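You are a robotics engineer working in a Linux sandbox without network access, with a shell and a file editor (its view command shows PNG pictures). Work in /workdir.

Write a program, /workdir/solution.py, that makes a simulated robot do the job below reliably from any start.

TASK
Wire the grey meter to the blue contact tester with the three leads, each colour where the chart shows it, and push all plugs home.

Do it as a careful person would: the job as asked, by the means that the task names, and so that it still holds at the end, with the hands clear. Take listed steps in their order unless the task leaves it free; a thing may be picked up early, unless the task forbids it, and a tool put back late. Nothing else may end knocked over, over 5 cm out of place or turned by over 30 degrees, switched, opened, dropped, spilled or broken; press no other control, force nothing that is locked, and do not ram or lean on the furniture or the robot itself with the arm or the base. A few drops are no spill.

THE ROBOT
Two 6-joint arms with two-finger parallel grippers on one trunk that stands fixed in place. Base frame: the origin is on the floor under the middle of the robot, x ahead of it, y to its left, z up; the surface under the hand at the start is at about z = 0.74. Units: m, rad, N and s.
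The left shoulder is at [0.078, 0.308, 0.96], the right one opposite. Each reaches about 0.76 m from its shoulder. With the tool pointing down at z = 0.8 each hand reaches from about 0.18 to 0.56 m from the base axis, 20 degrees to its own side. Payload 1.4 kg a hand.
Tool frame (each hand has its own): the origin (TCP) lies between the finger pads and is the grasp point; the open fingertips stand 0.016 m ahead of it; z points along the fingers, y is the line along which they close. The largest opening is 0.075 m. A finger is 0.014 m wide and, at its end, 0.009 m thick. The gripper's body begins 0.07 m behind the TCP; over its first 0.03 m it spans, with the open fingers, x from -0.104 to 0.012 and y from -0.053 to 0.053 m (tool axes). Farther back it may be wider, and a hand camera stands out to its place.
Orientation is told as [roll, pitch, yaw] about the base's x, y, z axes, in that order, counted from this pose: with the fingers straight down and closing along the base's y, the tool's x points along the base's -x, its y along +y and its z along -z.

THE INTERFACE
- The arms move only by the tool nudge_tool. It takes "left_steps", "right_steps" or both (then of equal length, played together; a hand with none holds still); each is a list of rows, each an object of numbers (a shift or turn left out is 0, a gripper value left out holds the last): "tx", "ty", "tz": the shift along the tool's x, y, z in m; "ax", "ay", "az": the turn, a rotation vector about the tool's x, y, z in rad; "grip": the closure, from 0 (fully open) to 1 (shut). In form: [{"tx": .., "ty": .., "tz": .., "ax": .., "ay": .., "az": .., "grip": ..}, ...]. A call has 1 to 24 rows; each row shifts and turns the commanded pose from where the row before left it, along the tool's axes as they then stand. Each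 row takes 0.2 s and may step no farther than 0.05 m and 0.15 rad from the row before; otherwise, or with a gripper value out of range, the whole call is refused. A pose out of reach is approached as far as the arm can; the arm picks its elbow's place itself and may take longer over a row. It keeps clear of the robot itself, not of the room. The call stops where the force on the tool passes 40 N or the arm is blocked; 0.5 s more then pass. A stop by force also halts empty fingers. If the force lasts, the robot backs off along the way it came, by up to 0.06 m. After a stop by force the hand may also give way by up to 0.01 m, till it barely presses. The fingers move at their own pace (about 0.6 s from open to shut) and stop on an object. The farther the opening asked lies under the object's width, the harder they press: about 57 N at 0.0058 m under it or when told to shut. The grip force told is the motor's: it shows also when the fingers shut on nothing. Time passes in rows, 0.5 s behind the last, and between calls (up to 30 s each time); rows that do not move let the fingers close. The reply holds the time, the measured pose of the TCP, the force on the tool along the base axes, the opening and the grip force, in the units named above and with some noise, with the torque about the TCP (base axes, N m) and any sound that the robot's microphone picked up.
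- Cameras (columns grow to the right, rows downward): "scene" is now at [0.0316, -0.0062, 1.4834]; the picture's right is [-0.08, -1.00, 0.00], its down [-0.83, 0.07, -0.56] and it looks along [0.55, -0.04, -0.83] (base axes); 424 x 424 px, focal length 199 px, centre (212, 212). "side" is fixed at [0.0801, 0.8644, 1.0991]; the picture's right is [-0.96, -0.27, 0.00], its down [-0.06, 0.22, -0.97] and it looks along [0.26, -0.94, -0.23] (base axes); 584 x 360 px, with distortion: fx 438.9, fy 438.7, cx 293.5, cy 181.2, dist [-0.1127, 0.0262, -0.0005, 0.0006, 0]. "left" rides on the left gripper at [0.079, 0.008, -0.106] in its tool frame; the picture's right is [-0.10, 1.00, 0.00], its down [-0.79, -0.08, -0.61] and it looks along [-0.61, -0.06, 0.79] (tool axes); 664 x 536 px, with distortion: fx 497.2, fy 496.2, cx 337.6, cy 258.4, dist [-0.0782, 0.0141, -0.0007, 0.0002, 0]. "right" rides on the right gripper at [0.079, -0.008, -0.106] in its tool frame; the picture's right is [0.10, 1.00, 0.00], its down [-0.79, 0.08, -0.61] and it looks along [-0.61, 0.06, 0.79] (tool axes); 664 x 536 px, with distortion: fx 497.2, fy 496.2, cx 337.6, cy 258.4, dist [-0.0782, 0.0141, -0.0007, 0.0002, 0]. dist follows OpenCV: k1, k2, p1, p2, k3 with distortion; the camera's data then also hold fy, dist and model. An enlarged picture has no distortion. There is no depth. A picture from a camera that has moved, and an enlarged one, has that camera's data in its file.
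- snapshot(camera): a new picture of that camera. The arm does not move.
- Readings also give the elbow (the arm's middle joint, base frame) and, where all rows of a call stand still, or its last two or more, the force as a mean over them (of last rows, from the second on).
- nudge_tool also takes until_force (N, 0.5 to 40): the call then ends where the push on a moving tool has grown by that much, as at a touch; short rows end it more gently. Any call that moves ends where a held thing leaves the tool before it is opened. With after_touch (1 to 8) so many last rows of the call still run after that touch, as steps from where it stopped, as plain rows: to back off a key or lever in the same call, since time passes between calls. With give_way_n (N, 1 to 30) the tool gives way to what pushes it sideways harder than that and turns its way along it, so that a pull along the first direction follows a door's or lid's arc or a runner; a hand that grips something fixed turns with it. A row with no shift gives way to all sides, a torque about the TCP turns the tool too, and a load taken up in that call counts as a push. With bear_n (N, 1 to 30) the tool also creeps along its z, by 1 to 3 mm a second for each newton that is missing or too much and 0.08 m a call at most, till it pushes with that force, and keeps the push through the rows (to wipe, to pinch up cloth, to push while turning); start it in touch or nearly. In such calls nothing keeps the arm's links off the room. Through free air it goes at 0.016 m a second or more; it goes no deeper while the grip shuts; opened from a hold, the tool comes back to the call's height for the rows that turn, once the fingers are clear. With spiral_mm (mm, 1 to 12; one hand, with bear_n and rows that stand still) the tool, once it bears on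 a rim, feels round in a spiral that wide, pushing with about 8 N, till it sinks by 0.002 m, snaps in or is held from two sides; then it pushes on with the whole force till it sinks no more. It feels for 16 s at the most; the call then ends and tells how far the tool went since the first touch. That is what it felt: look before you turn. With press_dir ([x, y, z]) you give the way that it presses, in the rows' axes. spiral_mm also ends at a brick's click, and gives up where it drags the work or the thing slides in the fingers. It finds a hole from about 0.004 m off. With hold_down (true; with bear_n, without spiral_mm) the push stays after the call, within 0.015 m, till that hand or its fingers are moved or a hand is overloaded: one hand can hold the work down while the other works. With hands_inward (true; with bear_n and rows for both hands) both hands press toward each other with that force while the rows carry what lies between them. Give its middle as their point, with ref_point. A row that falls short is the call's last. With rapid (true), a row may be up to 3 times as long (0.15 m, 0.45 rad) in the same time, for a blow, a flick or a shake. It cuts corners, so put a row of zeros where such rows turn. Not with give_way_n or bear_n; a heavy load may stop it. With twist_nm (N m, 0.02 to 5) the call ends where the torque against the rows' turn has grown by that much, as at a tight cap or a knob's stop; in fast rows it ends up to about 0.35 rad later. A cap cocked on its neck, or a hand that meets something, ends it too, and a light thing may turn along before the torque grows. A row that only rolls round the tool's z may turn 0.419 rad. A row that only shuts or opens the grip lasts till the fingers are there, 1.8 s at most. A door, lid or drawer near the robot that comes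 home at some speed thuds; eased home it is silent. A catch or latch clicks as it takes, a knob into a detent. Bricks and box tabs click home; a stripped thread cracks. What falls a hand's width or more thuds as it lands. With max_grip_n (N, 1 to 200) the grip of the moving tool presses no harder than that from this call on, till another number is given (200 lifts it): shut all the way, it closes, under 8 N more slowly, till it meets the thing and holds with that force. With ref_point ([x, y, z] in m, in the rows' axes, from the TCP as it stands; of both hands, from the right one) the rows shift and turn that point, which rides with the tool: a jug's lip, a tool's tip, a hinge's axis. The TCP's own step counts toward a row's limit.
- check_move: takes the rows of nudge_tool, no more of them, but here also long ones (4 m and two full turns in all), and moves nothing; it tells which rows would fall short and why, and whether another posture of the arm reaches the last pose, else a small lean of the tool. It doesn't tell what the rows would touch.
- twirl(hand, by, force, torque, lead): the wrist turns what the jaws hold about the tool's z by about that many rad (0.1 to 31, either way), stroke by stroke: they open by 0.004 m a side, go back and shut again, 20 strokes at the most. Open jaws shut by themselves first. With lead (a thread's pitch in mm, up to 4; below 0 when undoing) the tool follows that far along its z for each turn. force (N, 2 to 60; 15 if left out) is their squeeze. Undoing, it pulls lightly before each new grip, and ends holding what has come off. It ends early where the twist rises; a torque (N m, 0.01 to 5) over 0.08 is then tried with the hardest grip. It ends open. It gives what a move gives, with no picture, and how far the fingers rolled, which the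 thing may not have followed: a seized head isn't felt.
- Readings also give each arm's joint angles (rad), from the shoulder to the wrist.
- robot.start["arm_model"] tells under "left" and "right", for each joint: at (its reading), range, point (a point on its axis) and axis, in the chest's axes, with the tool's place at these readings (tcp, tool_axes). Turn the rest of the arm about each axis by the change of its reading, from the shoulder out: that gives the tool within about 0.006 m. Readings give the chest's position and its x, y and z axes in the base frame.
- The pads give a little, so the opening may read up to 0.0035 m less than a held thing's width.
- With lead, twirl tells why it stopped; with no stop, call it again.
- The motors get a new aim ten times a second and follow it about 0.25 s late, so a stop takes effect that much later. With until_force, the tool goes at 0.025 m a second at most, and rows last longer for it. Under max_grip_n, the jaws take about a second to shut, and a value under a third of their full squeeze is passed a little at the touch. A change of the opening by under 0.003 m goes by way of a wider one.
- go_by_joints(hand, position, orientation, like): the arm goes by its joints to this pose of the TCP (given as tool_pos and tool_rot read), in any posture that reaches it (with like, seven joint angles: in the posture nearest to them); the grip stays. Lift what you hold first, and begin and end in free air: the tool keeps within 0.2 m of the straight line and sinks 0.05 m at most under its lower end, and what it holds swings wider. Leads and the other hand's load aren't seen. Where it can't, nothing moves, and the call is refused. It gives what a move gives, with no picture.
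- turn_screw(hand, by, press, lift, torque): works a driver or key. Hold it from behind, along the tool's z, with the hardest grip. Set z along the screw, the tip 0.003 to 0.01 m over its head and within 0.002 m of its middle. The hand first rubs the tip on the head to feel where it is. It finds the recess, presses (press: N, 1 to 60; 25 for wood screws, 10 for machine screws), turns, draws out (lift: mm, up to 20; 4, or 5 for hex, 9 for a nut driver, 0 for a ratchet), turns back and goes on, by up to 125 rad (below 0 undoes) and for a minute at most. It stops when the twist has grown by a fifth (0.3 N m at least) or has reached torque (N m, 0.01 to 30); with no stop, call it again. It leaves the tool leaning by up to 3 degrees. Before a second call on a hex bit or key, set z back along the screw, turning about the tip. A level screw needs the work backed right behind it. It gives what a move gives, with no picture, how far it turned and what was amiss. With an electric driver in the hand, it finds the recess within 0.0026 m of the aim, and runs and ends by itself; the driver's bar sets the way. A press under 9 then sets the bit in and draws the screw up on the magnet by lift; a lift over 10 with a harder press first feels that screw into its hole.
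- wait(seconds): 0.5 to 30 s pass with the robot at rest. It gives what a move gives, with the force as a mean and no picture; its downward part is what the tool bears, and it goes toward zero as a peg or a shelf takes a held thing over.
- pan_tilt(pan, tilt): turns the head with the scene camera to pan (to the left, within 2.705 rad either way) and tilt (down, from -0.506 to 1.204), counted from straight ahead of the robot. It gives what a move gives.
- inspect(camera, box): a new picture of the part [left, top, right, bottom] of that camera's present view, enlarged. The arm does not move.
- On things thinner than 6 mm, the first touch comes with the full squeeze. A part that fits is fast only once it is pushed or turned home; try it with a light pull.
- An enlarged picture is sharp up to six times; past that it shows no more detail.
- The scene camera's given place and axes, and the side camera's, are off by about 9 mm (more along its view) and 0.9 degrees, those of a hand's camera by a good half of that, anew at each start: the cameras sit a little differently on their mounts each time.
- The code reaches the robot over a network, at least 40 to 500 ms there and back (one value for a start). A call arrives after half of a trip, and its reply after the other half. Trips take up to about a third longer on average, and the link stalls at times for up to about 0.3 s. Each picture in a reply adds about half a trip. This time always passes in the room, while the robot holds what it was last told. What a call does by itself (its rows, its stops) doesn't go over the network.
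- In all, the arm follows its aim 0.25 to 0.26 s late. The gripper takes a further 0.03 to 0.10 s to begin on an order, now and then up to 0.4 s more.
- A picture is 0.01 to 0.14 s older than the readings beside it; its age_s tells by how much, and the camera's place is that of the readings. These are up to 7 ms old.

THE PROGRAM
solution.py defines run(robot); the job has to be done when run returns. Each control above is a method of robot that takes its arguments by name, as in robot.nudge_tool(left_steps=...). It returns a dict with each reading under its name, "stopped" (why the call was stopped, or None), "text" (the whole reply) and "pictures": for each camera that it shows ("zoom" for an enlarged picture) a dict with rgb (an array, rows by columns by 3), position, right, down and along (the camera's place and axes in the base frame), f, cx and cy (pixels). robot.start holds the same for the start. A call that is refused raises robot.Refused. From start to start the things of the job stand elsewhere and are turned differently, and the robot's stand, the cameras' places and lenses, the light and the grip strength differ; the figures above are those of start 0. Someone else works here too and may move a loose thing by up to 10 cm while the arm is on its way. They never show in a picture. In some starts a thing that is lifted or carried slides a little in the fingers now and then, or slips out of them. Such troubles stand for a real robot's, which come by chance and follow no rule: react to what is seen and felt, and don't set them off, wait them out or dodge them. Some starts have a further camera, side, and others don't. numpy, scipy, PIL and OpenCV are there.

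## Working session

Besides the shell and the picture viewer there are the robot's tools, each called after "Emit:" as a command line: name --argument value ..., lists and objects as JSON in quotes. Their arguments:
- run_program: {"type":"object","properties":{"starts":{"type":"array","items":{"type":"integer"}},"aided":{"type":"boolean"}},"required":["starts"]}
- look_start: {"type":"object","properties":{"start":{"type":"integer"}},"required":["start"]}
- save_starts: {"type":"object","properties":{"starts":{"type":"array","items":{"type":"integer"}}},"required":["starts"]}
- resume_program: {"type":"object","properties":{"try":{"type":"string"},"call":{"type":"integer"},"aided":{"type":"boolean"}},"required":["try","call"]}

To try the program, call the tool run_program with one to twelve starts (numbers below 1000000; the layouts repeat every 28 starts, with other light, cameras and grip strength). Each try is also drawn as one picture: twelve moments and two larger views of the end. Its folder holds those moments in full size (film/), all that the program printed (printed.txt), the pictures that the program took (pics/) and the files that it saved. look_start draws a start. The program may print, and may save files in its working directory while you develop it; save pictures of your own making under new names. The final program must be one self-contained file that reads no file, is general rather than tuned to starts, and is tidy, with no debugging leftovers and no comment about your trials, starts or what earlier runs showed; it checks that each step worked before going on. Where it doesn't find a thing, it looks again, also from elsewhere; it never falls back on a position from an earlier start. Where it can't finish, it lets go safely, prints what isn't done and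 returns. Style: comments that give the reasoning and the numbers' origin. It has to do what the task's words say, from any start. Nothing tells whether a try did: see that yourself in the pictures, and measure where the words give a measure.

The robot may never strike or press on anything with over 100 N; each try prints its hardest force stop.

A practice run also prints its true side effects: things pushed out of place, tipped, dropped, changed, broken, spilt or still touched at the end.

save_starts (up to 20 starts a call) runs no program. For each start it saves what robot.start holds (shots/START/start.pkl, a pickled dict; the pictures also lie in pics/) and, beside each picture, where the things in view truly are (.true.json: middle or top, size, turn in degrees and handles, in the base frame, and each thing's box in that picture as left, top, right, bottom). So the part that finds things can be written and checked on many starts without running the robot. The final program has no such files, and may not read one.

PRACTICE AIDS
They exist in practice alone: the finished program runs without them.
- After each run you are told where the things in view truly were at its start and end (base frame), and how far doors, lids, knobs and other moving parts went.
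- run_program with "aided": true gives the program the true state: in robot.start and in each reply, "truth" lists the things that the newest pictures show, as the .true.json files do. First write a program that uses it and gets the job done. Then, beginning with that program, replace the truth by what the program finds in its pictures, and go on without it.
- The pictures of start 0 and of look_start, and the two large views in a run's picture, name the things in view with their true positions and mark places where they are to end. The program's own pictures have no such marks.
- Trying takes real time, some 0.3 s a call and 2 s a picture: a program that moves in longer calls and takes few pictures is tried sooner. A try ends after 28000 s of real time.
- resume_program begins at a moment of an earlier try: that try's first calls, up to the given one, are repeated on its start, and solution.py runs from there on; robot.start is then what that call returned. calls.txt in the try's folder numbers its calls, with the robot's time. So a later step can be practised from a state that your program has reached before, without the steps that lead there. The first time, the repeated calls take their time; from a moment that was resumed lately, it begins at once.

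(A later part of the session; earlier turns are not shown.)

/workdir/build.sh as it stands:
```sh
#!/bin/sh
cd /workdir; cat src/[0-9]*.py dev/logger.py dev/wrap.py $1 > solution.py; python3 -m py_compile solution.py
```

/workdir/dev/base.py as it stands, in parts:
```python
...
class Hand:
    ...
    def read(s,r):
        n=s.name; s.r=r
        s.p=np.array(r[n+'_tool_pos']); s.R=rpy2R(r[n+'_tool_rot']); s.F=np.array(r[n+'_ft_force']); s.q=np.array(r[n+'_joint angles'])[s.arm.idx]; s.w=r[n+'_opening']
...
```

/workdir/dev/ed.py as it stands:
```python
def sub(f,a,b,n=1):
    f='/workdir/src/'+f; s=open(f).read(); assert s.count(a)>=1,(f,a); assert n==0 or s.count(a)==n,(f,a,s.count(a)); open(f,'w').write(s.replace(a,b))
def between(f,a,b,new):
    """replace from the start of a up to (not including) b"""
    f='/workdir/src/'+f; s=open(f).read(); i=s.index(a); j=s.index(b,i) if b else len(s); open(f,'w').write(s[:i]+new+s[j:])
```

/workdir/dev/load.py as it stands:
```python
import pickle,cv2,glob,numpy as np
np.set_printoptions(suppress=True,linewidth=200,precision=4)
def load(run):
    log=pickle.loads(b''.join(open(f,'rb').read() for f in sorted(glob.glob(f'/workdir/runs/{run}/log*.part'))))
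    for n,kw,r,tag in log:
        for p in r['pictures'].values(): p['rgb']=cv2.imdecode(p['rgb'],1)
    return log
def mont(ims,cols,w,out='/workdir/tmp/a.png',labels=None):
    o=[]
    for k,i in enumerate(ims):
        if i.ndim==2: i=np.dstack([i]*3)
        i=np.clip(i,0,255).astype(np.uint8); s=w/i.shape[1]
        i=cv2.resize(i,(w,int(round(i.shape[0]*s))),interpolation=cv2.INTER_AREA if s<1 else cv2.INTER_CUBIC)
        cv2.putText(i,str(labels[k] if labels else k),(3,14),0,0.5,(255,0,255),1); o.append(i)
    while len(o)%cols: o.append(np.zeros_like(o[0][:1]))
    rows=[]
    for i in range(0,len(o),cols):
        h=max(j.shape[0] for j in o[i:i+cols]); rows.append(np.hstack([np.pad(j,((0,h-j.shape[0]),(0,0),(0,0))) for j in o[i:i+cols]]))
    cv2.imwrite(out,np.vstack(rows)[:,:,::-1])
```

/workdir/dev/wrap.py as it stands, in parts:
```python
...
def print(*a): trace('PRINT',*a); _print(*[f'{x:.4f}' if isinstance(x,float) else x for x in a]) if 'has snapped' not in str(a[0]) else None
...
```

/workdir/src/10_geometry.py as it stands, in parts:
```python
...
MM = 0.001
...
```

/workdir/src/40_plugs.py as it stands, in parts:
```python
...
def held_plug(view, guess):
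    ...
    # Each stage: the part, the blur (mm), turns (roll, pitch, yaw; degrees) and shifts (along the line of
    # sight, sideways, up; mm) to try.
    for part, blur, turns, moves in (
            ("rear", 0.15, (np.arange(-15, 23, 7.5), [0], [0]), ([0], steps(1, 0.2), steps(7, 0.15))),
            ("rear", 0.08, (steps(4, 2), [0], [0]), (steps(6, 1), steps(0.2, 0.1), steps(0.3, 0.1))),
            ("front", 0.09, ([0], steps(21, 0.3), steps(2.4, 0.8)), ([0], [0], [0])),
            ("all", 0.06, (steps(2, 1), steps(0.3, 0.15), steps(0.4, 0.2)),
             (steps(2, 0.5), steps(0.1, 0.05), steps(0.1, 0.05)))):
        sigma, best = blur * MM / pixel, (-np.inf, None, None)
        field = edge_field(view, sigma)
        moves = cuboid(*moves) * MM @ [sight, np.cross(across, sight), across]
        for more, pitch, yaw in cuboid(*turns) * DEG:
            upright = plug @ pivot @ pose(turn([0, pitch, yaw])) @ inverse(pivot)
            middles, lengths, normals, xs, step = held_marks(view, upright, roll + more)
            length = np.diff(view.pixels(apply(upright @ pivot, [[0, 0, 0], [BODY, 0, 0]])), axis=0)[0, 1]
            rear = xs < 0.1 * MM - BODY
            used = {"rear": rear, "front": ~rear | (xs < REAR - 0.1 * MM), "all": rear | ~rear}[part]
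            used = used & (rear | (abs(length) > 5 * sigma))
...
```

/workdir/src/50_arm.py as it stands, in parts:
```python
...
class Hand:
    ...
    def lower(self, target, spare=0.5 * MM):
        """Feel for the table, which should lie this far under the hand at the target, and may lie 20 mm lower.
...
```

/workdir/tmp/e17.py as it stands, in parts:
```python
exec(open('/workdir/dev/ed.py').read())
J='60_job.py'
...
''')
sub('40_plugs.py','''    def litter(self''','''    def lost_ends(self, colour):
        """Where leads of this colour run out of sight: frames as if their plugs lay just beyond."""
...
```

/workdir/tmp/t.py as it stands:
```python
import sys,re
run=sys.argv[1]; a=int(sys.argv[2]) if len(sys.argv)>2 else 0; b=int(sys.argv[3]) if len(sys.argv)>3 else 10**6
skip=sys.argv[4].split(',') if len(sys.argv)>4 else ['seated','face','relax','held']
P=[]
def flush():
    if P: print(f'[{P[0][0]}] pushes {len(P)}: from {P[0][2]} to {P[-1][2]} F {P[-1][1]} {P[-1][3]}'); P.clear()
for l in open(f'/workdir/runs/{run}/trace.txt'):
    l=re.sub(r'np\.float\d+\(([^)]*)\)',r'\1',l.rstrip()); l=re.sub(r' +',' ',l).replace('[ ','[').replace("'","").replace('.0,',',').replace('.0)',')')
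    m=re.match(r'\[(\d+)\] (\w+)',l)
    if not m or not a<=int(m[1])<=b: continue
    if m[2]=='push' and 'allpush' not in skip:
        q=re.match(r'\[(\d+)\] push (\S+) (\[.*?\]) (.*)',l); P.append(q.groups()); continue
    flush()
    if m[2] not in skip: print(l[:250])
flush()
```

View /workdir/tmp/a.png

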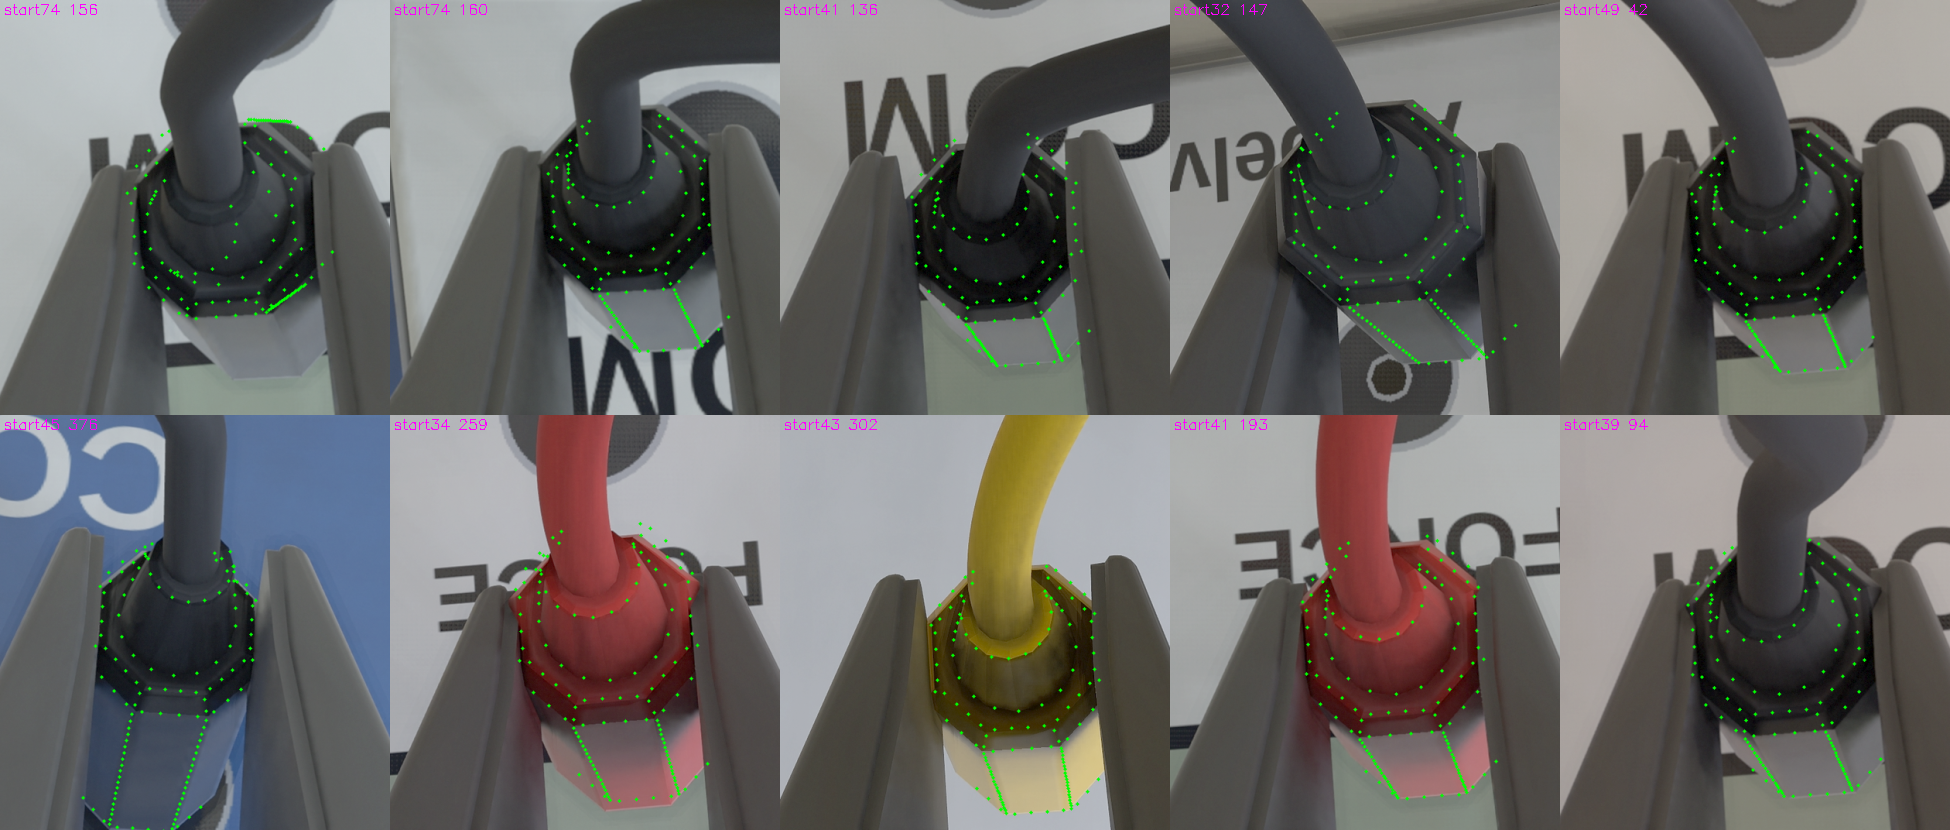

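```bash
cd /workdir; python3 - <<'E'
exec(open('/workdir/dev/ed.py').read())
sub('40_plugs.py','''        sigma, best = blur * MM / pixel, (-np.inf, None, None)
''','''        # A front edge shows 4 to 15 mm. With under 1.5 mm it is lost against the box, and the pitch stays.
        sigma, best = blur * MM / pixel, (1.5 if part == "front" else -np.inf, plug, roll)
''')
E
./build.sh
```

```text
(no output)
```

Emit:
run_program --starts '[113,128,132,136,120,115,122,139,114,119,121,131]'

```text
start 113: the program ran to its end; ended at 818 s after 419 calls; force stops 0; side effects: none; picture: runs/023_start113/film.png
truly, at the start (base frame, m): black test lead middle [0.319, -0.335, 0.743]; black plug middle [0.508, -0.228, 0.747], turned -130.0 degrees; black plug middle [0.239, -0.536, 0.747], turned -131.0 degrees; yellow test lead middle [0.422, -0.248, 0.743]; yellow plug middle [0.684, -0.173, 0.747], turned -141.0 degrees; yellow plug middle [0.286, -0.477, 0.747], turned -140.0 degrees; red test lead middle [0.311, -0.309, 0.742]; red plug middle [0.59, -0.144, 0.747], turned -122.0 degrees; red plug middle [0.258, -0.631, 0.747], turned -125.0 degrees; blue contact tester middle [0.413, -0.547, 0.789], turned -139.0 degrees; grey meter middle [0.574, -0.38, 0.798], turned -131.0 degrees
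truly, at the end (base frame, m): black test lead middle [0.332, -0.336, 0.762]; black plug middle [0.471, -0.377, 0.787], turned -131.0 degrees; black plug middle [0.41, -0.443, 0.787], turned -139.0 degrees; yellow test lead middle [0.325, -0.322, 0.757]; yellow plug middle [0.529, -0.312, 0.787], turned -131.0 degrees; yellow plug middle [0.311, -0.53, 0.787], turned -138.0 degrees; red test lead middle [0.322, -0.235, 0.737]; red plug middle [0.558, -0.279, 0.787], turned -131.0 degrees; red plug middle [0.377, -0.472, 0.787], turned -139.0 degrees
Trying again: the yellow plug cannot go in as it is held.
seated 6 cpu 246

start 128: the program ran to its end; ended at 930 s after 514 calls; force stops 0; side effects: none; picture: runs/023_start128/film.png
truly, at the start (base frame, m): black test lead middle [0.426, -0.291, 0.743]; black plug middle [0.64, -0.251, 0.747], turned -150.0 degrees; black plug middle [0.287, -0.459, 0.747], turned -150.0 degrees; yellow test lead middle [0.31, -0.278, 0.743]; yellow plug middle [0.559, -0.183, 0.747], turned -139.0 degrees; yellow plug middle [0.191, -0.523, 0.747], turned -139.0 degrees; red test lead middle [0.319, -0.274, 0.743]; red plug middle [0.634, -0.186, 0.747], turned -139.0 degrees; red plug middle [0.169, -0.549, 0.747], turned -142.0 degrees; blue contact tester middle [0.398, -0.53, 0.789], turned -135.0 degrees; grey meter middle [0.54, -0.354, 0.798], turned -128.0 degrees
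truly, at the end (base frame, m): black test lead middle [0.364, -0.269, 0.766]; black plug middle [0.436, -0.357, 0.787], turned -128.0 degrees; black plug middle [0.389, -0.427, 0.787], turned -135.0 degrees; yellow test lead middle [0.266, -0.305, 0.756]; yellow plug middle [0.491, -0.287, 0.787], turned -128.0 degrees; yellow plug middle [0.296, -0.521, 0.787], turned -135.0 degrees; red test lead middle [0.293, -0.27, 0.754]; red plug middle [0.518, -0.253, 0.787], turned -128.0 degrees; red plug middle [0.357, -0.458, 0.787], turned -135.0 degrees
Trying again: the hand finds no place to take the black lead.
seated 6 cpu 263

start 132: the program ran to its end; ended at 953 s after 522 calls; force stops 1, the hardest at 40 N; side effects: tl red lead is still touched; picture: runs/023_start132/film.png
truly, at the start (base frame, m): black test lead middle [0.278, -0.267, 0.743]; black plug middle [0.474, -0.175, 0.747], turned -135.0 degrees; black plug middle [0.184, -0.464, 0.747], turned -135.0 degrees; yellow test lead middle [0.305, -0.194, 0.742]; yellow plug middle [0.549, -0.048, 0.747], turned -118.0 degrees; yellow plug middle [0.252, -0.444, 0.747], turned -121.0 degrees; red test lead middle [0.384, -0.313, 0.744]; red plug middle [0.722, -0.23, 0.747], turned -142.0 degrees; blue contact tester middle [0.368, -0.521, 0.789], turned -139.0 degrees; grey meter middle [0.569, -0.381, 0.798], turned -127.0 degrees
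truly, at the end (base frame, m): black test lead middle [0.296, -0.347, 0.764]; black plug middle [0.466, -0.386, 0.787], turned -127.0 degrees; black plug middle [0.366, -0.418, 0.787], turned -139.0 degrees; yellow test lead middle [0.279, -0.323, 0.758]; yellow plug middle [0.519, -0.316, 0.787], turned -127.0 degrees; yellow plug middle [0.266, -0.503, 0.787], turned -139.0 degrees; red test lead middle [0.307, -0.314, 0.773]; red plug middle [0.545, -0.28, 0.787], turned -128.0 degrees; red plug middle [0.333, -0.447, 0.787], turned -140.0 degrees
Trying again: the hand's camera does not show the black plug.
seated 6 cpu 311

start 136: the program ran to its end; ended at 765 s after 372 calls; force stops 0; side effects: none; picture: runs/023_start136/film.png
truly, at the start (base frame, m): black test lead middle [0.403, -0.282, 0.743]; black plug middle [0.616, -0.233, 0.747], turned -147.0 degrees; black plug middle [0.271, -0.455, 0.747], turned -147.0 degrees; yellow test lead middle [0.264, -0.266, 0.743]; yellow plug middle [0.504, -0.14, 0.747], turned -130.0 degrees; yellow plug middle [0.179, -0.523, 0.747], turned -132.0 degrees; red test lead middle [0.284, -0.311, 0.742]; red plug middle [0.566, -0.153, 0.747], turned -127.0 degrees; red plug middle [0.213, -0.625, 0.747], turned -127.0 degrees; blue contact tester middle [0.381, -0.531, 0.789], turned -136.0 degrees; grey meter middle [0.526, -0.357, 0.798], turned -130.0 degrees
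truly, at the end (base frame, m): black test lead middle [0.398, -0.29, 0.769]; black plug middle [0.423, -0.357, 0.787], turned -129.0 degrees; black plug middle [0.366, -0.438, 0.787], turned -131.0 degrees; yellow test lead middle [0.264, -0.307, 0.757]; yellow plug middle [0.479, -0.289, 0.787], turned -130.0 degrees; yellow plug middle [0.28, -0.538, 0.787], turned -131.0 degrees; red test lead middle [0.29, -0.292, 0.755]; red plug middle [0.507, -0.255, 0.787], turned -130.0 degrees; red plug middle [0.338, -0.471, 0.787], turned -131.0 degrees
seated 6 cpu 187

start 120: the program ran to its end; ended at 749 s after 445 calls; force stops 0; side effects: none; picture: runs/023_start120/film.png
truly, at the start (base frame, m): black test lead middle [0.461, 0.191, 0.745]; black plug middle [0.326, 0.369, 0.747], turned -31.0 degrees; black plug middle [0.679, 0.16, 0.747], turned -31.0 degrees; yellow test lead middle [0.438, 0.178, 0.742]; yellow plug middle [0.301, 0.411, 0.747], turned -37.0 degrees; yellow plug middle [0.699, 0.109, 0.747], turned -37.0 degrees; red test lead middle [0.317, 0.234, 0.743]; red plug middle [0.21, 0.538, 0.747], turned -47.0 degrees; red plug middle [0.615, 0.109, 0.747], turned -46.0 degrees; grey meter middle [0.426, 0.465, 0.798], turned -37.0 degrees; blue contact tester middle [0.594, 0.298, 0.789], turned -47.0 degrees
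truly, at the end (base frame, m): black test lead middle [0.369, 0.22, 0.765]; black plug middle [0.43, 0.361, 0.787], turned -37.0 degrees; black plug middle [0.49, 0.292, 0.787], turned -47.0 degrees; yellow test lead middle [0.375, 0.186, 0.755]; yellow plug middle [0.361, 0.415, 0.787], turned -37.0 degrees; yellow plug middle [0.581, 0.196, 0.787], turned -47.0 degrees; red test lead middle [0.293, 0.211, 0.745]; red plug middle [0.326, 0.441, 0.787], turned -37.0 degrees; red plug middle [0.521, 0.26, 0.787], turned -47.0 degrees
seated 6 cpu 234

start 115: the program ran to its end; ended at 900 s after 467 calls; force stops 0; side effects: none; picture: runs/023_start115/film.png
truly, at the start (base frame, m): black test lead middle [0.272, -0.031, 0.744]; black plug middle [0.313, 0.186, 0.747], turned -78.0 degrees; black plug middle [0.357, -0.223, 0.747], turned -78.0 degrees; yellow test lead middle [0.269, -0.083, 0.743]; yellow plug middle [0.393, 0.161, 0.747], turned -93.0 degrees; yellow plug middle [0.333, -0.338, 0.747], turned -99.0 degrees; red test lead middle [0.314, -0.065, 0.742]; red plug middle [0.44, 0.232, 0.747], turned -89.0 degrees; red plug middle [0.449, -0.358, 0.747], turned -89.0 degrees; blue contact tester middle [0.534, -0.211, 0.789], turned -102.0 degrees; grey meter middle [0.553, 0.033, 0.798], turned -72.0 degrees
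truly, at the end (base frame, m): black test lead middle [0.378, -0.081, 0.762]; black plug middle [0.498, -0.055, 0.787], turned -71.0 degrees; black plug middle [0.47, -0.131, 0.787], turned -102.0 degrees; yellow test lead middle [0.301, -0.12, 0.755]; yellow plug middle [0.47, 0.029, 0.787], turned -72.0 degrees; yellow plug middle [0.443, -0.26, 0.787], turned -101.0 degrees; red test lead middle [0.31, -0.075, 0.753]; red plug middle [0.456, 0.07, 0.787], turned -72.0 degrees; red plug middle [0.461, -0.174, 0.787], turned -101.0 degrees
seated 6 cpu 219

start 122: the program ran to its end; ended at 699 s after 411 calls; force stops 0; side effects: none; picture: runs/023_start122/film.png
truly, at the start (base frame, m): black test lead middle [0.349, -0.114, 0.743]; black plug middle [0.454, 0.077, 0.747], turned -99.0 degrees; black plug middle [0.391, -0.328, 0.747], turned -99.0 degrees; yellow test lead middle [0.478, -0.124, 0.742]; yellow plug middle [0.592, 0.121, 0.747], turned -93.0 degrees; yellow plug middle [0.57, -0.379, 0.747], turned -93.0 degrees; red test lead middle [0.291, -0.082, 0.742]; red plug middle [0.418, 0.215, 0.747], turned -89.0 degrees; red plug middle [0.426, -0.375, 0.747], turned -89.0 degrees; blue contact tester middle [0.587, -0.252, 0.789], turned -91.0 degrees; grey meter middle [0.584, -0.034, 0.798], turned -89.0 degrees
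truly, at the end (base frame, m): black test lead middle [0.371, -0.113, 0.764]; black plug middle [0.505, -0.101, 0.787], turned -90.0 degrees; black plug middle [0.509, -0.185, 0.787], turned -91.0 degrees; yellow test lead middle [0.412, -0.124, 0.758]; yellow plug middle [0.504, -0.013, 0.787], turned -90.0 degrees; yellow plug middle [0.506, -0.316, 0.787], turned -91.0 degrees; red test lead middle [0.304, -0.077, 0.746]; red plug middle [0.504, 0.031, 0.787], turned -90.0 degrees; red plug middle [0.509, -0.228, 0.787], turned -91.0 degrees
seated 6 cpu 206

start 139: the program ran to its end; ended at 715 s after 399 calls; force stops 0; side effects: none; picture: runs/023_start139/film.png
truly, at the start (base frame, m): black test lead middle [0.263, 0.071, 0.742]; black plug middle [0.272, 0.285, 0.747], turned -74.0 degrees; black plug middle [0.396, -0.105, 0.747], turned -75.0 degrees; yellow test lead middle [0.275, -0.048, 0.743]; yellow plug middle [0.363, 0.217, 0.747], turned -82.0 degrees; yellow plug middle [0.391, -0.282, 0.747], turned -83.0 degrees; red test lead middle [0.436, -0.086, 0.742]; red plug middle [0.502, 0.218, 0.747], turned -84.0 degrees; red plug middle [0.56, -0.37, 0.747], turned -84.0 degrees; blue contact tester middle [0.551, -0.152, 0.789], turned -88.0 degrees; grey meter middle [0.562, 0.069, 0.798], turned -90.0 degrees
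truly, at the end (base frame, m): black test lead middle [0.348, 0.002, 0.764]; black plug middle [0.482, 0.002, 0.787], turned -90.0 degrees; black plug middle [0.469, -0.089, 0.787], turned -88.0 degrees; yellow test lead middle [0.319, -0.057, 0.758]; yellow plug middle [0.482, 0.09, 0.787], turned -90.0 degrees; yellow plug middle [0.474, -0.221, 0.787], turned -87.0 degrees; red test lead middle [0.4, -0.056, 0.758]; red plug middle [0.482, 0.134, 0.787], turned -90.0 degrees; red plug middle [0.471, -0.133, 0.787], turned -87.0 degrees
seated 6 cpu 206

start 114: the program ran to its end; ended at 1859 s after 1043 calls; force stops 0; side effects: none; picture: runs/023_start114/film.png
truly, at the start (base frame, m): black test lead middle [0.439, 0.014, 0.743]; black plug middle [0.546, 0.204, 0.747], turned -99.0 degrees; black plug middle [0.479, -0.201, 0.747], turned -99.0 degrees; yellow test lead middle [0.292, -0.02, 0.743]; yellow plug middle [0.379, 0.236, 0.747], turned -86.0 degrees; yellow plug middle [0.411, -0.263, 0.747], turned -86.0 degrees; red test lead middle [0.378, -0.016, 0.742]; red plug middle [0.553, 0.256, 0.747], turned -99.0 degrees; red plug middle [0.463, -0.328, 0.747], turned -99.0 degrees; blue contact tester middle [0.606, -0.151, 0.789], turned -96.0 degrees; grey meter middle [0.585, 0.074, 0.798], turned -89.0 degrees
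truly, at the end (base frame, m): black test lead middle [0.438, 0.039, 0.761]; black plug middle [0.507, 0.007, 0.787], turned -89.0 degrees; black plug middle [0.519, -0.051, 0.787], turned -117.0 degrees; yellow test lead middle [0.319, 0.007, 0.754]; yellow plug middle [0.506, 0.095, 0.787], turned -90.0 degrees; yellow plug middle [0.459, -0.168, 0.787], turned -116.0 degrees; red test lead middle [0.347, 0.056, 0.758]; red plug middle [0.505, 0.139, 0.787], turned -89.0 degrees; red plug middle [0.498, -0.09, 0.787], turned -117.0 degrees
Trying again: something holds the right hand.
Laying the plug down did not work: something holds the right hand.
Laying the plug down did not work: something holds the right hand.
Trying again: something holds the right hand.
Laying the plug down did not work: something holds the right hand.
Trying again: something holds the right hand.
Laying the plug down did not work: something holds the right hand.
Trying again: something holds the right hand.
Laying the plug down did not work: something holds the right hand.
Trying again: something holds the right hand.
Laying the plug down did not work: something holds the right hand.
Trying again: something holds the right hand.
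Laying the plug down did not work: something holds the right hand.
Trying again: something holds the right hand.
Laying the plug down did not work: something holds the right hand.
Trying again: something holds the right hand.
Laying the plug down did not work: something holds the right hand.
Trying again: something holds the right hand.
Laying the plug down did not work: something holds the right hand.
Trying again: the red plug cannot go in as it is held.
Not done: the yellow plug is not home in the tester's socket 4.
seated 5 cpu 400

start 119: the program ran to its end; ended at 645 s after 357 calls; force stops 0; side effects: none; picture: runs/023_start119/film.png
truly, at the start (base frame, m): black test lead middle [0.313, -0.098, 0.743]; black plug middle [0.396, 0.101, 0.747], turned -94.0 degrees; black plug middle [0.383, -0.308, 0.747], turned -95.0 degrees; yellow test lead middle [0.287, -0.114, 0.742]; yellow plug middle [0.356, 0.149, 0.747], turned -82.0 degrees; yellow plug middle [0.426, -0.345, 0.747], turned -84.0 degrees; red test lead middle [0.428, -0.075, 0.742]; red plug middle [0.516, 0.211, 0.747], turned -88.0 degrees; red plug middle [0.536, -0.379, 0.747], turned -88.0 degrees; blue contact tester middle [0.536, -0.206, 0.789], turned -85.0 degrees; grey meter middle [0.543, 0.028, 0.798], turned -87.0 degrees
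truly, at the end (base frame, m): black test lead middle [0.32, -0.097, 0.762]; black plug middle [0.467, -0.042, 0.787], turned -88.0 degrees; black plug middle [0.451, -0.148, 0.787], turned -84.0 degrees; yellow test lead middle [0.314, -0.116, 0.754]; yellow plug middle [0.462, 0.046, 0.787], turned -87.0 degrees; yellow plug middle [0.463, -0.279, 0.787], turned -85.0 degrees; red test lead middle [0.385, -0.085, 0.763]; red plug middle [0.46, 0.09, 0.787], turned -87.0 degrees; red plug middle [0.454, -0.192, 0.787], turned -85.0 degrees
seated 6 cpu 184

start 121: the program ran to its end; ended at 587 s after 342 calls; force stops 0; side effects: none; picture: runs/023_start121/film.png
truly, at the start (base frame, m): black test lead middle [0.359, -0.195, 0.743]; black plug middle [0.4, 0.017, 0.747], turned -77.0 degrees; black plug middle [0.494, -0.382, 0.747], turned -77.0 degrees; yellow test lead middle [0.267, -0.014, 0.743]; yellow plug middle [0.363, 0.251, 0.747], turned -80.0 degrees; yellow plug middle [0.39, -0.234, 0.747], turned -76.0 degrees; red test lead middle [0.3, -0.102, 0.742]; red plug middle [0.46, 0.173, 0.747], turned -96.0 degrees; red plug middle [0.394, -0.413, 0.747], turned -103.0 degrees; grey meter middle [0.527, 0.019, 0.798], turned -87.0 degrees; blue contact tester middle [0.547, -0.215, 0.789], turned -99.0 degrees
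truly, at the end (base frame, m): black test lead middle [0.35, -0.146, 0.76]; black plug middle [0.451, -0.051, 0.787], turned -88.0 degrees; black plug middle [0.479, -0.138, 0.787], turned -98.0 degrees; yellow test lead middle [0.296, -0.085, 0.756]; yellow plug middle [0.445, 0.037, 0.787], turned -88.0 degrees; yellow plug middle [0.458, -0.268, 0.787], turned -99.0 degrees; red test lead middle [0.293, -0.095, 0.755]; red plug middle [0.445, 0.081, 0.787], turned -88.0 degrees; red plug middle [0.473, -0.181, 0.787], turned -99.0 degrees
seated 6 cpu 184

start 131: the program ran to its end; ended at 740 s after 373 calls; force stops 0; side effects: none; picture: runs/023_start131/film.png
truly, at the start (base frame, m): black test lead middle [0.306, -0.101, 0.744]; black plug middle [0.389, 0.104, 0.747], turned -90.0 degrees; black plug middle [0.372, -0.305, 0.747], turned -91.0 degrees; yellow test lead middle [0.38, -0.218, 0.743]; yellow plug middle [0.389, 0.057, 0.747], turned -76.0 degrees; yellow plug middle [0.51, -0.428, 0.747], turned -76.0 degrees; red test lead middle [0.306, -0.099, 0.742]; red plug middle [0.391, 0.211, 0.747], turned -81.0 degrees; red plug middle [0.481, -0.372, 0.747], turned -81.0 degrees; blue contact tester middle [0.558, -0.221, 0.789], turned -105.0 degrees; grey meter middle [0.539, 0.014, 0.798], turned -88.0 degrees
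truly, at the end (base frame, m): black test lead middle [0.345, -0.118, 0.761]; black plug middle [0.463, -0.056, 0.787], turned -88.0 degrees; black plug middle [0.497, -0.136, 0.787], turned -105.0 degrees; yellow test lead middle [0.415, -0.145, 0.757]; yellow plug middle [0.459, 0.032, 0.787], turned -88.0 degrees; yellow plug middle [0.463, -0.264, 0.787], turned -105.0 degrees; red test lead middle [0.336, -0.091, 0.753]; red plug middle [0.457, 0.076, 0.787], turned -88.0 degrees; red plug middle [0.487, -0.179, 0.787], turned -105.0 degrees
seated 6 cpu 262
```

```bash
cd /workdir; python3 tmp/t.py 023_start114 100 470 seated,face,relax,line,seek,see,mount,EXC,anchor | cut -c1-200 | sed 's/the force on the tool changed by as much as was asked; the commanded pose now lies on the rows line, as far along as the tool got/asked/'
```

```text
[100] pushes 4: from [-6.3 -0.7 -0. ] to [-4.7 -0.7 0.5] F 3.50 [-6.3 -0.2 5.1]
[105] pushes 9: from [-5. -0.7 -0.5] to [1.1 -0.9 0.2] F 11.00 [-20.6 -0.7 6.7]
[115] held [-34.6 -0.2 9.7 41. ] slide 0.50 9.75 0.01
[116] stays [-1.7 -0.2 -0.2 -0. -0.8 -0. ]
[123] regrip 12.00 [-36.8 0. 10.1 180. 40. 180. ] -1.71 0.80
[124] pushes 11: from [-1.5 -0. 0.3] to [2.9 -2.2 2.4] F 14.00 [-20.6 -1.3 0.8]
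[144] regrip 12.10 [-36.8 0. 10.1 180. 40. 180. ] 2.92 0.80
[145] pushes 9: from [-0.9 -2.1 0.2] to [2.2 -2.4 1.1] F 12.50 [-21.5 -1. 5. ]
[161] regrip 11.70 [-36.8 0. 10.1 180. 40. 180. ] 2.18 0.80
[162] pushes 10: from [-1.1 -1. 0.4] to [2.7 -1.6 2. ] F 14.00 [-19. -1. 2.7]
[173] OFF [-14.2 5.5 4.9 -2. -3.5 1.3] [12.6 2.4 -10.2]
[174] PRINT Trying again: something holds the right hand.
[175] STOP stopped in row 1 (right hand): asked [0.1 -0.9 -2.8]
[176] STOP stopped in row 1 (right hand): asked [-2.4 0.1 -0.5]
[176] PRINT Laying the plug down did not work: something holds the right hand.
[177] STOP stopped in row 1 (right hand): asked [2. 0.2 -3.3]
[178] STOP stopped in row 1 (right hand): asked [0.8 1.1 -2. ]
[178] PRINT Laying the plug down did not work: something holds the right hand.
[185] loose [(black, 0.82, 564, 199, -50), (red, 0.96, 479, -321, -10), (red, 0.89, 569, 251, -10), (yellow, 0.86, 402, 236, 0)]
[185] JOB (yellow, tester, 3) right [535. -205.3 787. 0. 0. -6.2] push 0.80
[198] regrip 12.00 [-36.8 0. 10.1 180. 40. 180. ] -6.00 0.80
[199] pushes 10: from [-5.3 -0.4 -0. ] to [-0.7 -1.3 2.1] F 14.00 [-16.1 0.9 1.5]
[216] regrip 11.70 [-36.8 0. 10.1 180. 40. 180. ] -0.73 0.80
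[217] pushes 10: from [-1.8 0.4 0.2] to [2.5 -2.1 2.1] F 14.00 [-16.5 -1.8 0.9]
[235] regrip 12.00 [-36.8 0. 10.1 180. 40. 180. ] 2.52 0.80
[236] pushes 10: from [-1.2 -0.7 0.3] to [2.4 -1.1 0.6] F 14.00 [-18.6 1.6 7.8]
[247] OFF [-13.6 6.7 4.6 -1.4 -3.3 0.9] [13. 1.2 -8.7]
[248] PRINT Trying again: something holds the right hand.
[249] STOP stopped in row 1 (right hand): asked [0.6 0.4 -1.7]
[250] STOP stopped in row 1 (right hand): asked [0.7 0. -2.1]
[250] PRINT Laying the plug down did not work: something holds the right hand.
[257] loose [(black, 0.81, 565, 198, -50), (red, 0.96, 479, -321, -10), (red, 0.9, 570, 250, -10), (yellow, 0.86, 402, 236, 0)]
[257] JOB (yellow, tester, 3) right [535. -205.3 787. 0. 0. -6.2] push 0.80
[267] regrip 11.90 [-36.8 0. 10.1 180. 40. 180. ] -6.00 0.80
[268] pushes 9: from [-5.4 -0.6 -0.6] to [-1.3 -2. 0.4] F 12.50 [-19.2 -3.1 4. ]
[283] regrip 12.00 [-36.8 0. 10.1 180. 40. 180. ] -1.30 0.80
[284] pushes 11: from [-1.2 -0.2 0.4] to [2.2 -0.7 2.2] F 14.00 [-14.9 0.3 2.1]
[303] regrip 11.80 [-36.8 0. 10.1 180. 40. 180. ] 2.17 0.80
[304] pushes 11: from [-1.3 -1. 0.2] to [2.6 -1.5 1.4] F 14.00 [-18.1 -2.5 2.9]
[316] OFF [-12.7 6.9 4.7 -1.8 -2.8 1.5] [10.3 0.5 -10.1]
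[317] PRINT Trying again: something holds the right hand.
[318] STOP stopped in row 1 (right hand): asked [-1.7 0.4 -2.1]
[319] STOP stopped in row 1 (right hand): asked [-0.8 0.9 -0.4]
[319] PRINT Laying the plug down did not work: something holds the right hand.
[325] MOVED tester [542.1 -139.7 787. 0. 0. -6.2] [527.4 -125.5 787. 0. 0. -12.2]
[325] loose [(black, 0.81, 565, 198, -50), (red, 0.96, 479, -321, -10), (red, 0.9, 569, 251, -10), (yellow, 0.88, 402, 236, 0)]
[325] JOB (yellow, tester, 3) right [513.5 -190. 787. 0. 0. -12.2] push 0.80
[339] regrip 11.70 [-36.8 0. 10.1 180. 40. 180. ] -6.00 0.80
[340] pushes 11: from [-5.1 -1. 0.3] to [-1.2 -1.6 1.5] F 14.00 [-17.9 -0.5 6.3]
[357] regrip 11.70 [-36.8 0. 10.1 180. 40. 180. ] -1.17 0.80
[358] pushes 11: from [-1. -0.8 0.2] to [3.6 -1.5 1.7] F 14.00 [-18.6 -1.9 4.7]
[378] regrip 11.90 [-36.8 0. 10.1 180. 40. 180. ] 3.56 0.80
[379] pushes 11: from [-0.4 -1.8 0.3] to [3. -2.1 0.9] F 14.00 [-17.5 -0.5 5.1]
[391] OFF [-13.8 7.9 4.5 -1.7 -3.1 1.6] [11.1 0.8 -9.6]
[392] PRINT Trying again: something holds the right hand.
[393] STOP stopped in row 1 (right hand): asked [1.9 -0.2 -3.8]
[394] STOP stopped in row 1 (right hand): asked [0.4 -1.9 -4. ]
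[394] PRINT Laying the plug down did not work: something holds the right hand.
[401] loose [(black, 0.81, 565, 198, -50), (red, 0.96, 479, -321, -10), (red, 0.91, 569, 251, -10), (yellow, 0.85, 402, 238, 0), (yellow, 0.6, 490, -183, 160)]
[401] JOB (yellow, tester, 3) right [524.6 -191.2 787. 0. 0. -9.6] push 0.80
[417] regrip 11.50 [-36.8 0. 10.1 180. 40. 180. ] -6.00 0.80
[418] pushes 11: from [-4.7 -1.1 0.1] to [-0.4 -1.9 2. ] F 14.00 [-17.6 -0.7 6. ]
[436] regrip 11.80 [-36.8 0. 10.1 180. 40. 180. ] -0.45 0.80
[437] pushes 10: from [-0.9 -1.7 0.1] to [3. -2.4 1.9] F 14.00 [-18.8 -1. 2.3]
[453] regrip 11.90 [-36.8 0. 10.1 180. 40. 180. ] 3.01 0.80
[454] pushes 12: from [-1.1 -1.6 0.3] to [3.7 -2.1 1.8] F 14.00 [-17.5 -1.9 0.6]
[467] OFF [-12.4 9.1 4.2 -1.9 -2.5 2. ] [13. 0.7 -10. ]
[468] PRINT Trying again: something holds the right hand.
[469] STOP stopped in row 1 (right hand): asked [3. 0.5 -3.8]
[470] STOP stopped in row 1 (right hand): asked [-1. 0.9 -2.5]
[470] PRINT Laying the plug down did not work: something holds the right hand.
```

View /workdir/runs/023_start114/film.png

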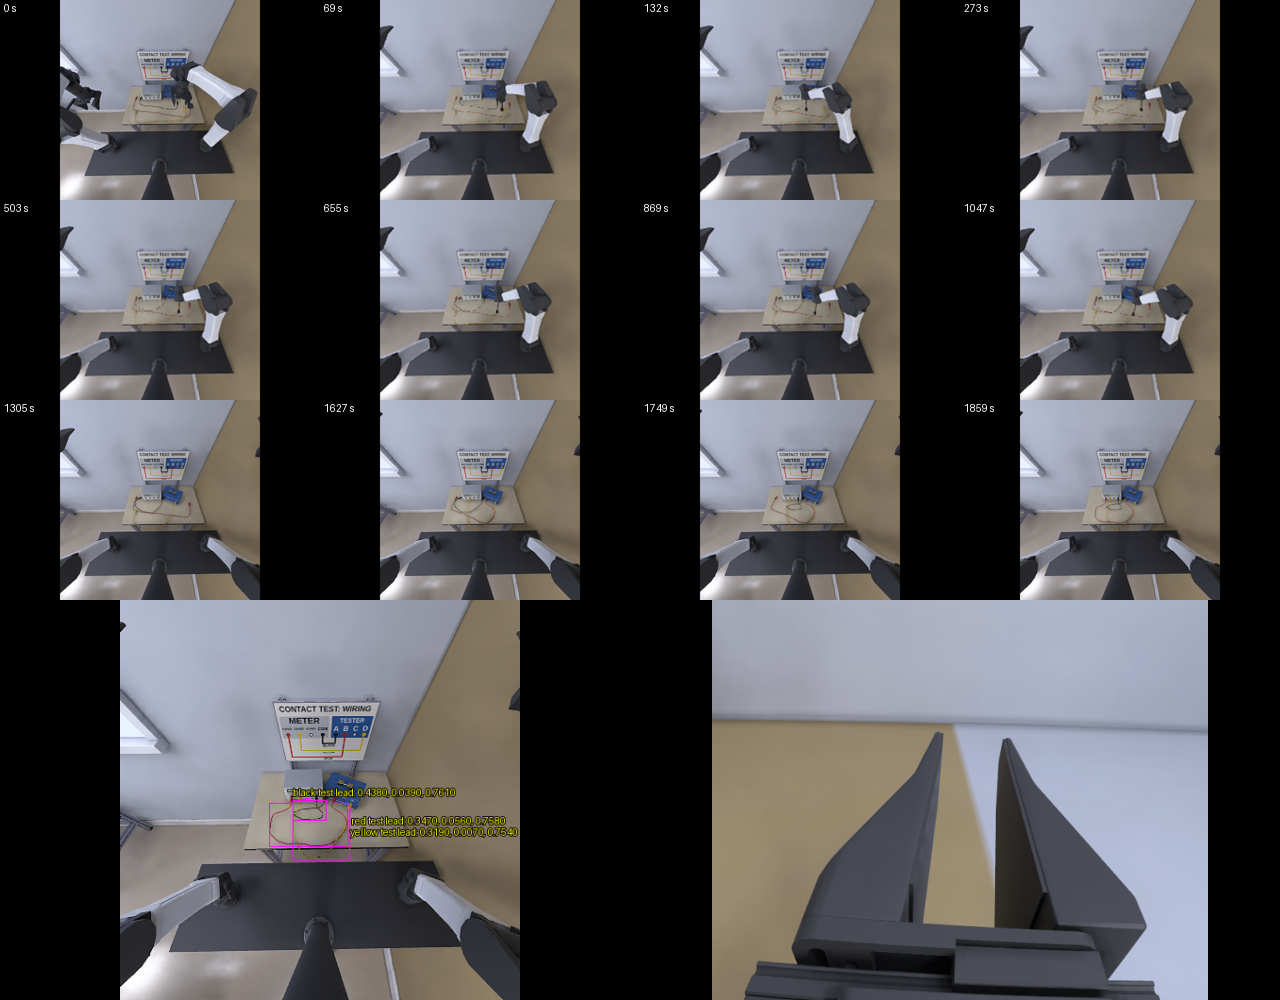

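```bash
cd /workdir; python3 tmp/t.py 023_start114 70 125 allpush,see,seated,anchor | cut -c1-150; cat > tmp/h1.py <<'E'
import sys; sys.path.insert(0,'dev')
from load import *
log=load('023_start114')
for i,(n,k,r,t) in enumerate(log):
    if r.get('heard') or 'sound' in r.get('text','').lower() or 'heard' in r.get('text',''): print(i,n,r.get('heard'))
print(log[112][2]['text']); print(log[115][2].keys(),log[116][2].keys())
P=lambda l,i:list(l[i][2]['pictures'].values())[0]['rgb']
ids=[i for i in range(95,200) if log[i][2]['pictures'] and log[i][1].get('camera')=='right'][:8]
mont([P(log,i) for i in ids],4,480,labels=ids)
E
python3 tmp/h1.py
```

```text
[71] loose [(black, 0.8, 565, 198, -50), (red, 0.96, 479, -321, -10), (red, 0.9, 570, 250, -10), (yellow, 0.94, 429, -256, 0), (yellow, 0.86, 402, 236
[71] JOB (yellow, tester, 3) right [429. -256.5 746.7 0. 0. 0. ] plug 0.89
[75] plan plug 0.89 0.00 [-34.5 0. 10.1 180. 40. 180. ] slide 0.00 0.00 0.00
[84] grip 0.73 11.70 [-0.1 -1.3 3.5]
[86] held [-35.4 -0.3 9.8 42.1] slide -0.25 13.28 0.00
[88] face [-2.4 2. -1. 0.1 -0.1 1.3]
[89] held [-35.1 -0.3 9.7 42.2] slide -0.25 17.31 0.00
[89] line 0.00 0.00
[91] face [1. -1. -0.7 -0.1 0.2 0. ]
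[91] line 0.00 0.00
[93] held [-35.1 -0.2 9.7 42.2] slide 0.00 16.78 0.00
[94] face [0.1 -0.7 0.2 0. 0. -0.1]
[94] line 0.00 0.00
[97] push 2 [-13.8 0.4 2. ] [-2.9 -0.4 -1.1]
[98] push 2.00 [-10.7 -0.5 0.2] [-1.6 0.3 2.9]
[99] push 2.00 [-8.5 -0.6 0.4] [-3.8 0.3 1.9]
[100] push 2.00 [-6.3 -0.7 -0. ] [-8.1 -0.2 5.3]
[101] push 2.00 [-5.4 -0.7 -0.4] [-9.3 -1.5 5.9]
[102] push 2.00 [-5.2 -0.9 -0.4] [-9. -1.3 5.1]
[103] push 3.50 [-4.7 -0.7 0.5] [-6.3 -0.2 5.1]
[104] face [1.2 -0.4 1. -0. -0.3 -0.1]
[104] seek [-5.8 -0.2 -0.6] [0, 0, 0, -2, 0, 2, 0]
[105] push 5.00 [-5. -0.7 -0.5] [-9. -0.4 3.3]
[106] push 5.00 [-5. -0.9 -0.6] [-10.7 -1.1 3.4]
[107] push 6.50 [-4.5 -1.1 -0.6] [-10.8 -0.4 4.8]
[108] push 8.00 [-3.1 -0.5 0.2] [-9. 0. 0.4]
[109] push 8.00 [-1.7 -0.3 0.3] [-9.7 -1.3 -1.1]
[110] push 8.00 [-0. -0.4 0. ] [-13. -1.2 2.3]
[111] push 8.00 [0.2 -0.6 -0.2] [-15.2 -0. 5.7]
[112] push 9.50 [0.6 -0.8 -0. ] [-15.3 -1.2 7.9]
[113] push 11.00 [1.1 -0.9 0.2] [-20.6 -0.7 6.7]
[114] relax [-1.8 -0.5 -2.5] [-9.2 -0.6 8.7]
[115] held [-34.6 -0.2 9.7 41. ] slide 0.50 9.75 0.01
[116] face [-0.5 -0.2 -1.7 -0. 0.2 0.1]
[116] stays [-1.7 -0.2 -0.2 -0. -0.8 -0. ]
[118] face [-0.5 0.2 0.9 0. 0.1 -0. ]
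[123] regrip 12.00 [-36.8 0. 10.1 180. 40. 180. ] -1.71 0.80
[124] push 2 [-1.5 -0. 0.3] [-0.9 -0.5 -2.2]
[125] push 3.50 [-0.6 -1.4 0.2] [-5.2 -0.1 4. ]
64 nudge_tool snap
811 nudge_tool snap
917 nudge_tool snap
979 nudge_tool snap
1036 nudge_tool snap
t: 247.2
left_tool_pos: [0.3118, 0.2405, 1.4469]
left_tool_rot: [-1.623, -0.007, 1.349]
left_ft_force: [0.8, -0.4, -0.1]
left_wrist_torque: [0.01, -0.01, -0.02]
left_opening: 0.0749
left_gripper_force: 0.0
left_joint angles: [-0.199, -0.38, 0.0, 1.052, 0.84, 1.15, 1.587]
left_elbow: [-0.0169, 0.2847, 1.2033]
right_tool_pos: [0.504, -0.2069, 0.7981]
right_tool_rot: [0.091, -0.754, -0.213]
right_ft_force: [-15.3, 0.5, 7.9]
right_wrist_torque: [-0.02, 0.0, -0.05]
right_opening: 0.0117
right_gripper_force: 57.4
right_joint angles: [0.258, 0.525, 0.0, 2.107, -0.22, 1.801, 0.347]
right_elbow: [0.2072, -0.2601, 1.1878]
right joints allow a turn about the tool's z of: [1.745, -2.443]
chest position: [-0.0003, -0.0, 0.9603]
chest axes: [[1.0, 0.0, 0.0005], [0.0, 1.0, -0.0001], [-0.0005, 0.0001, 1.0]]
head pan, tilt: [-0.021, 0.991]
dict_keys(['stopped', 'text', '4.88 times; it has an f, cx and cy of its own', 'pictures', 'state']) dict_keys(['stopped', 'text', 'taken', 'pictures', 'state'])
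```

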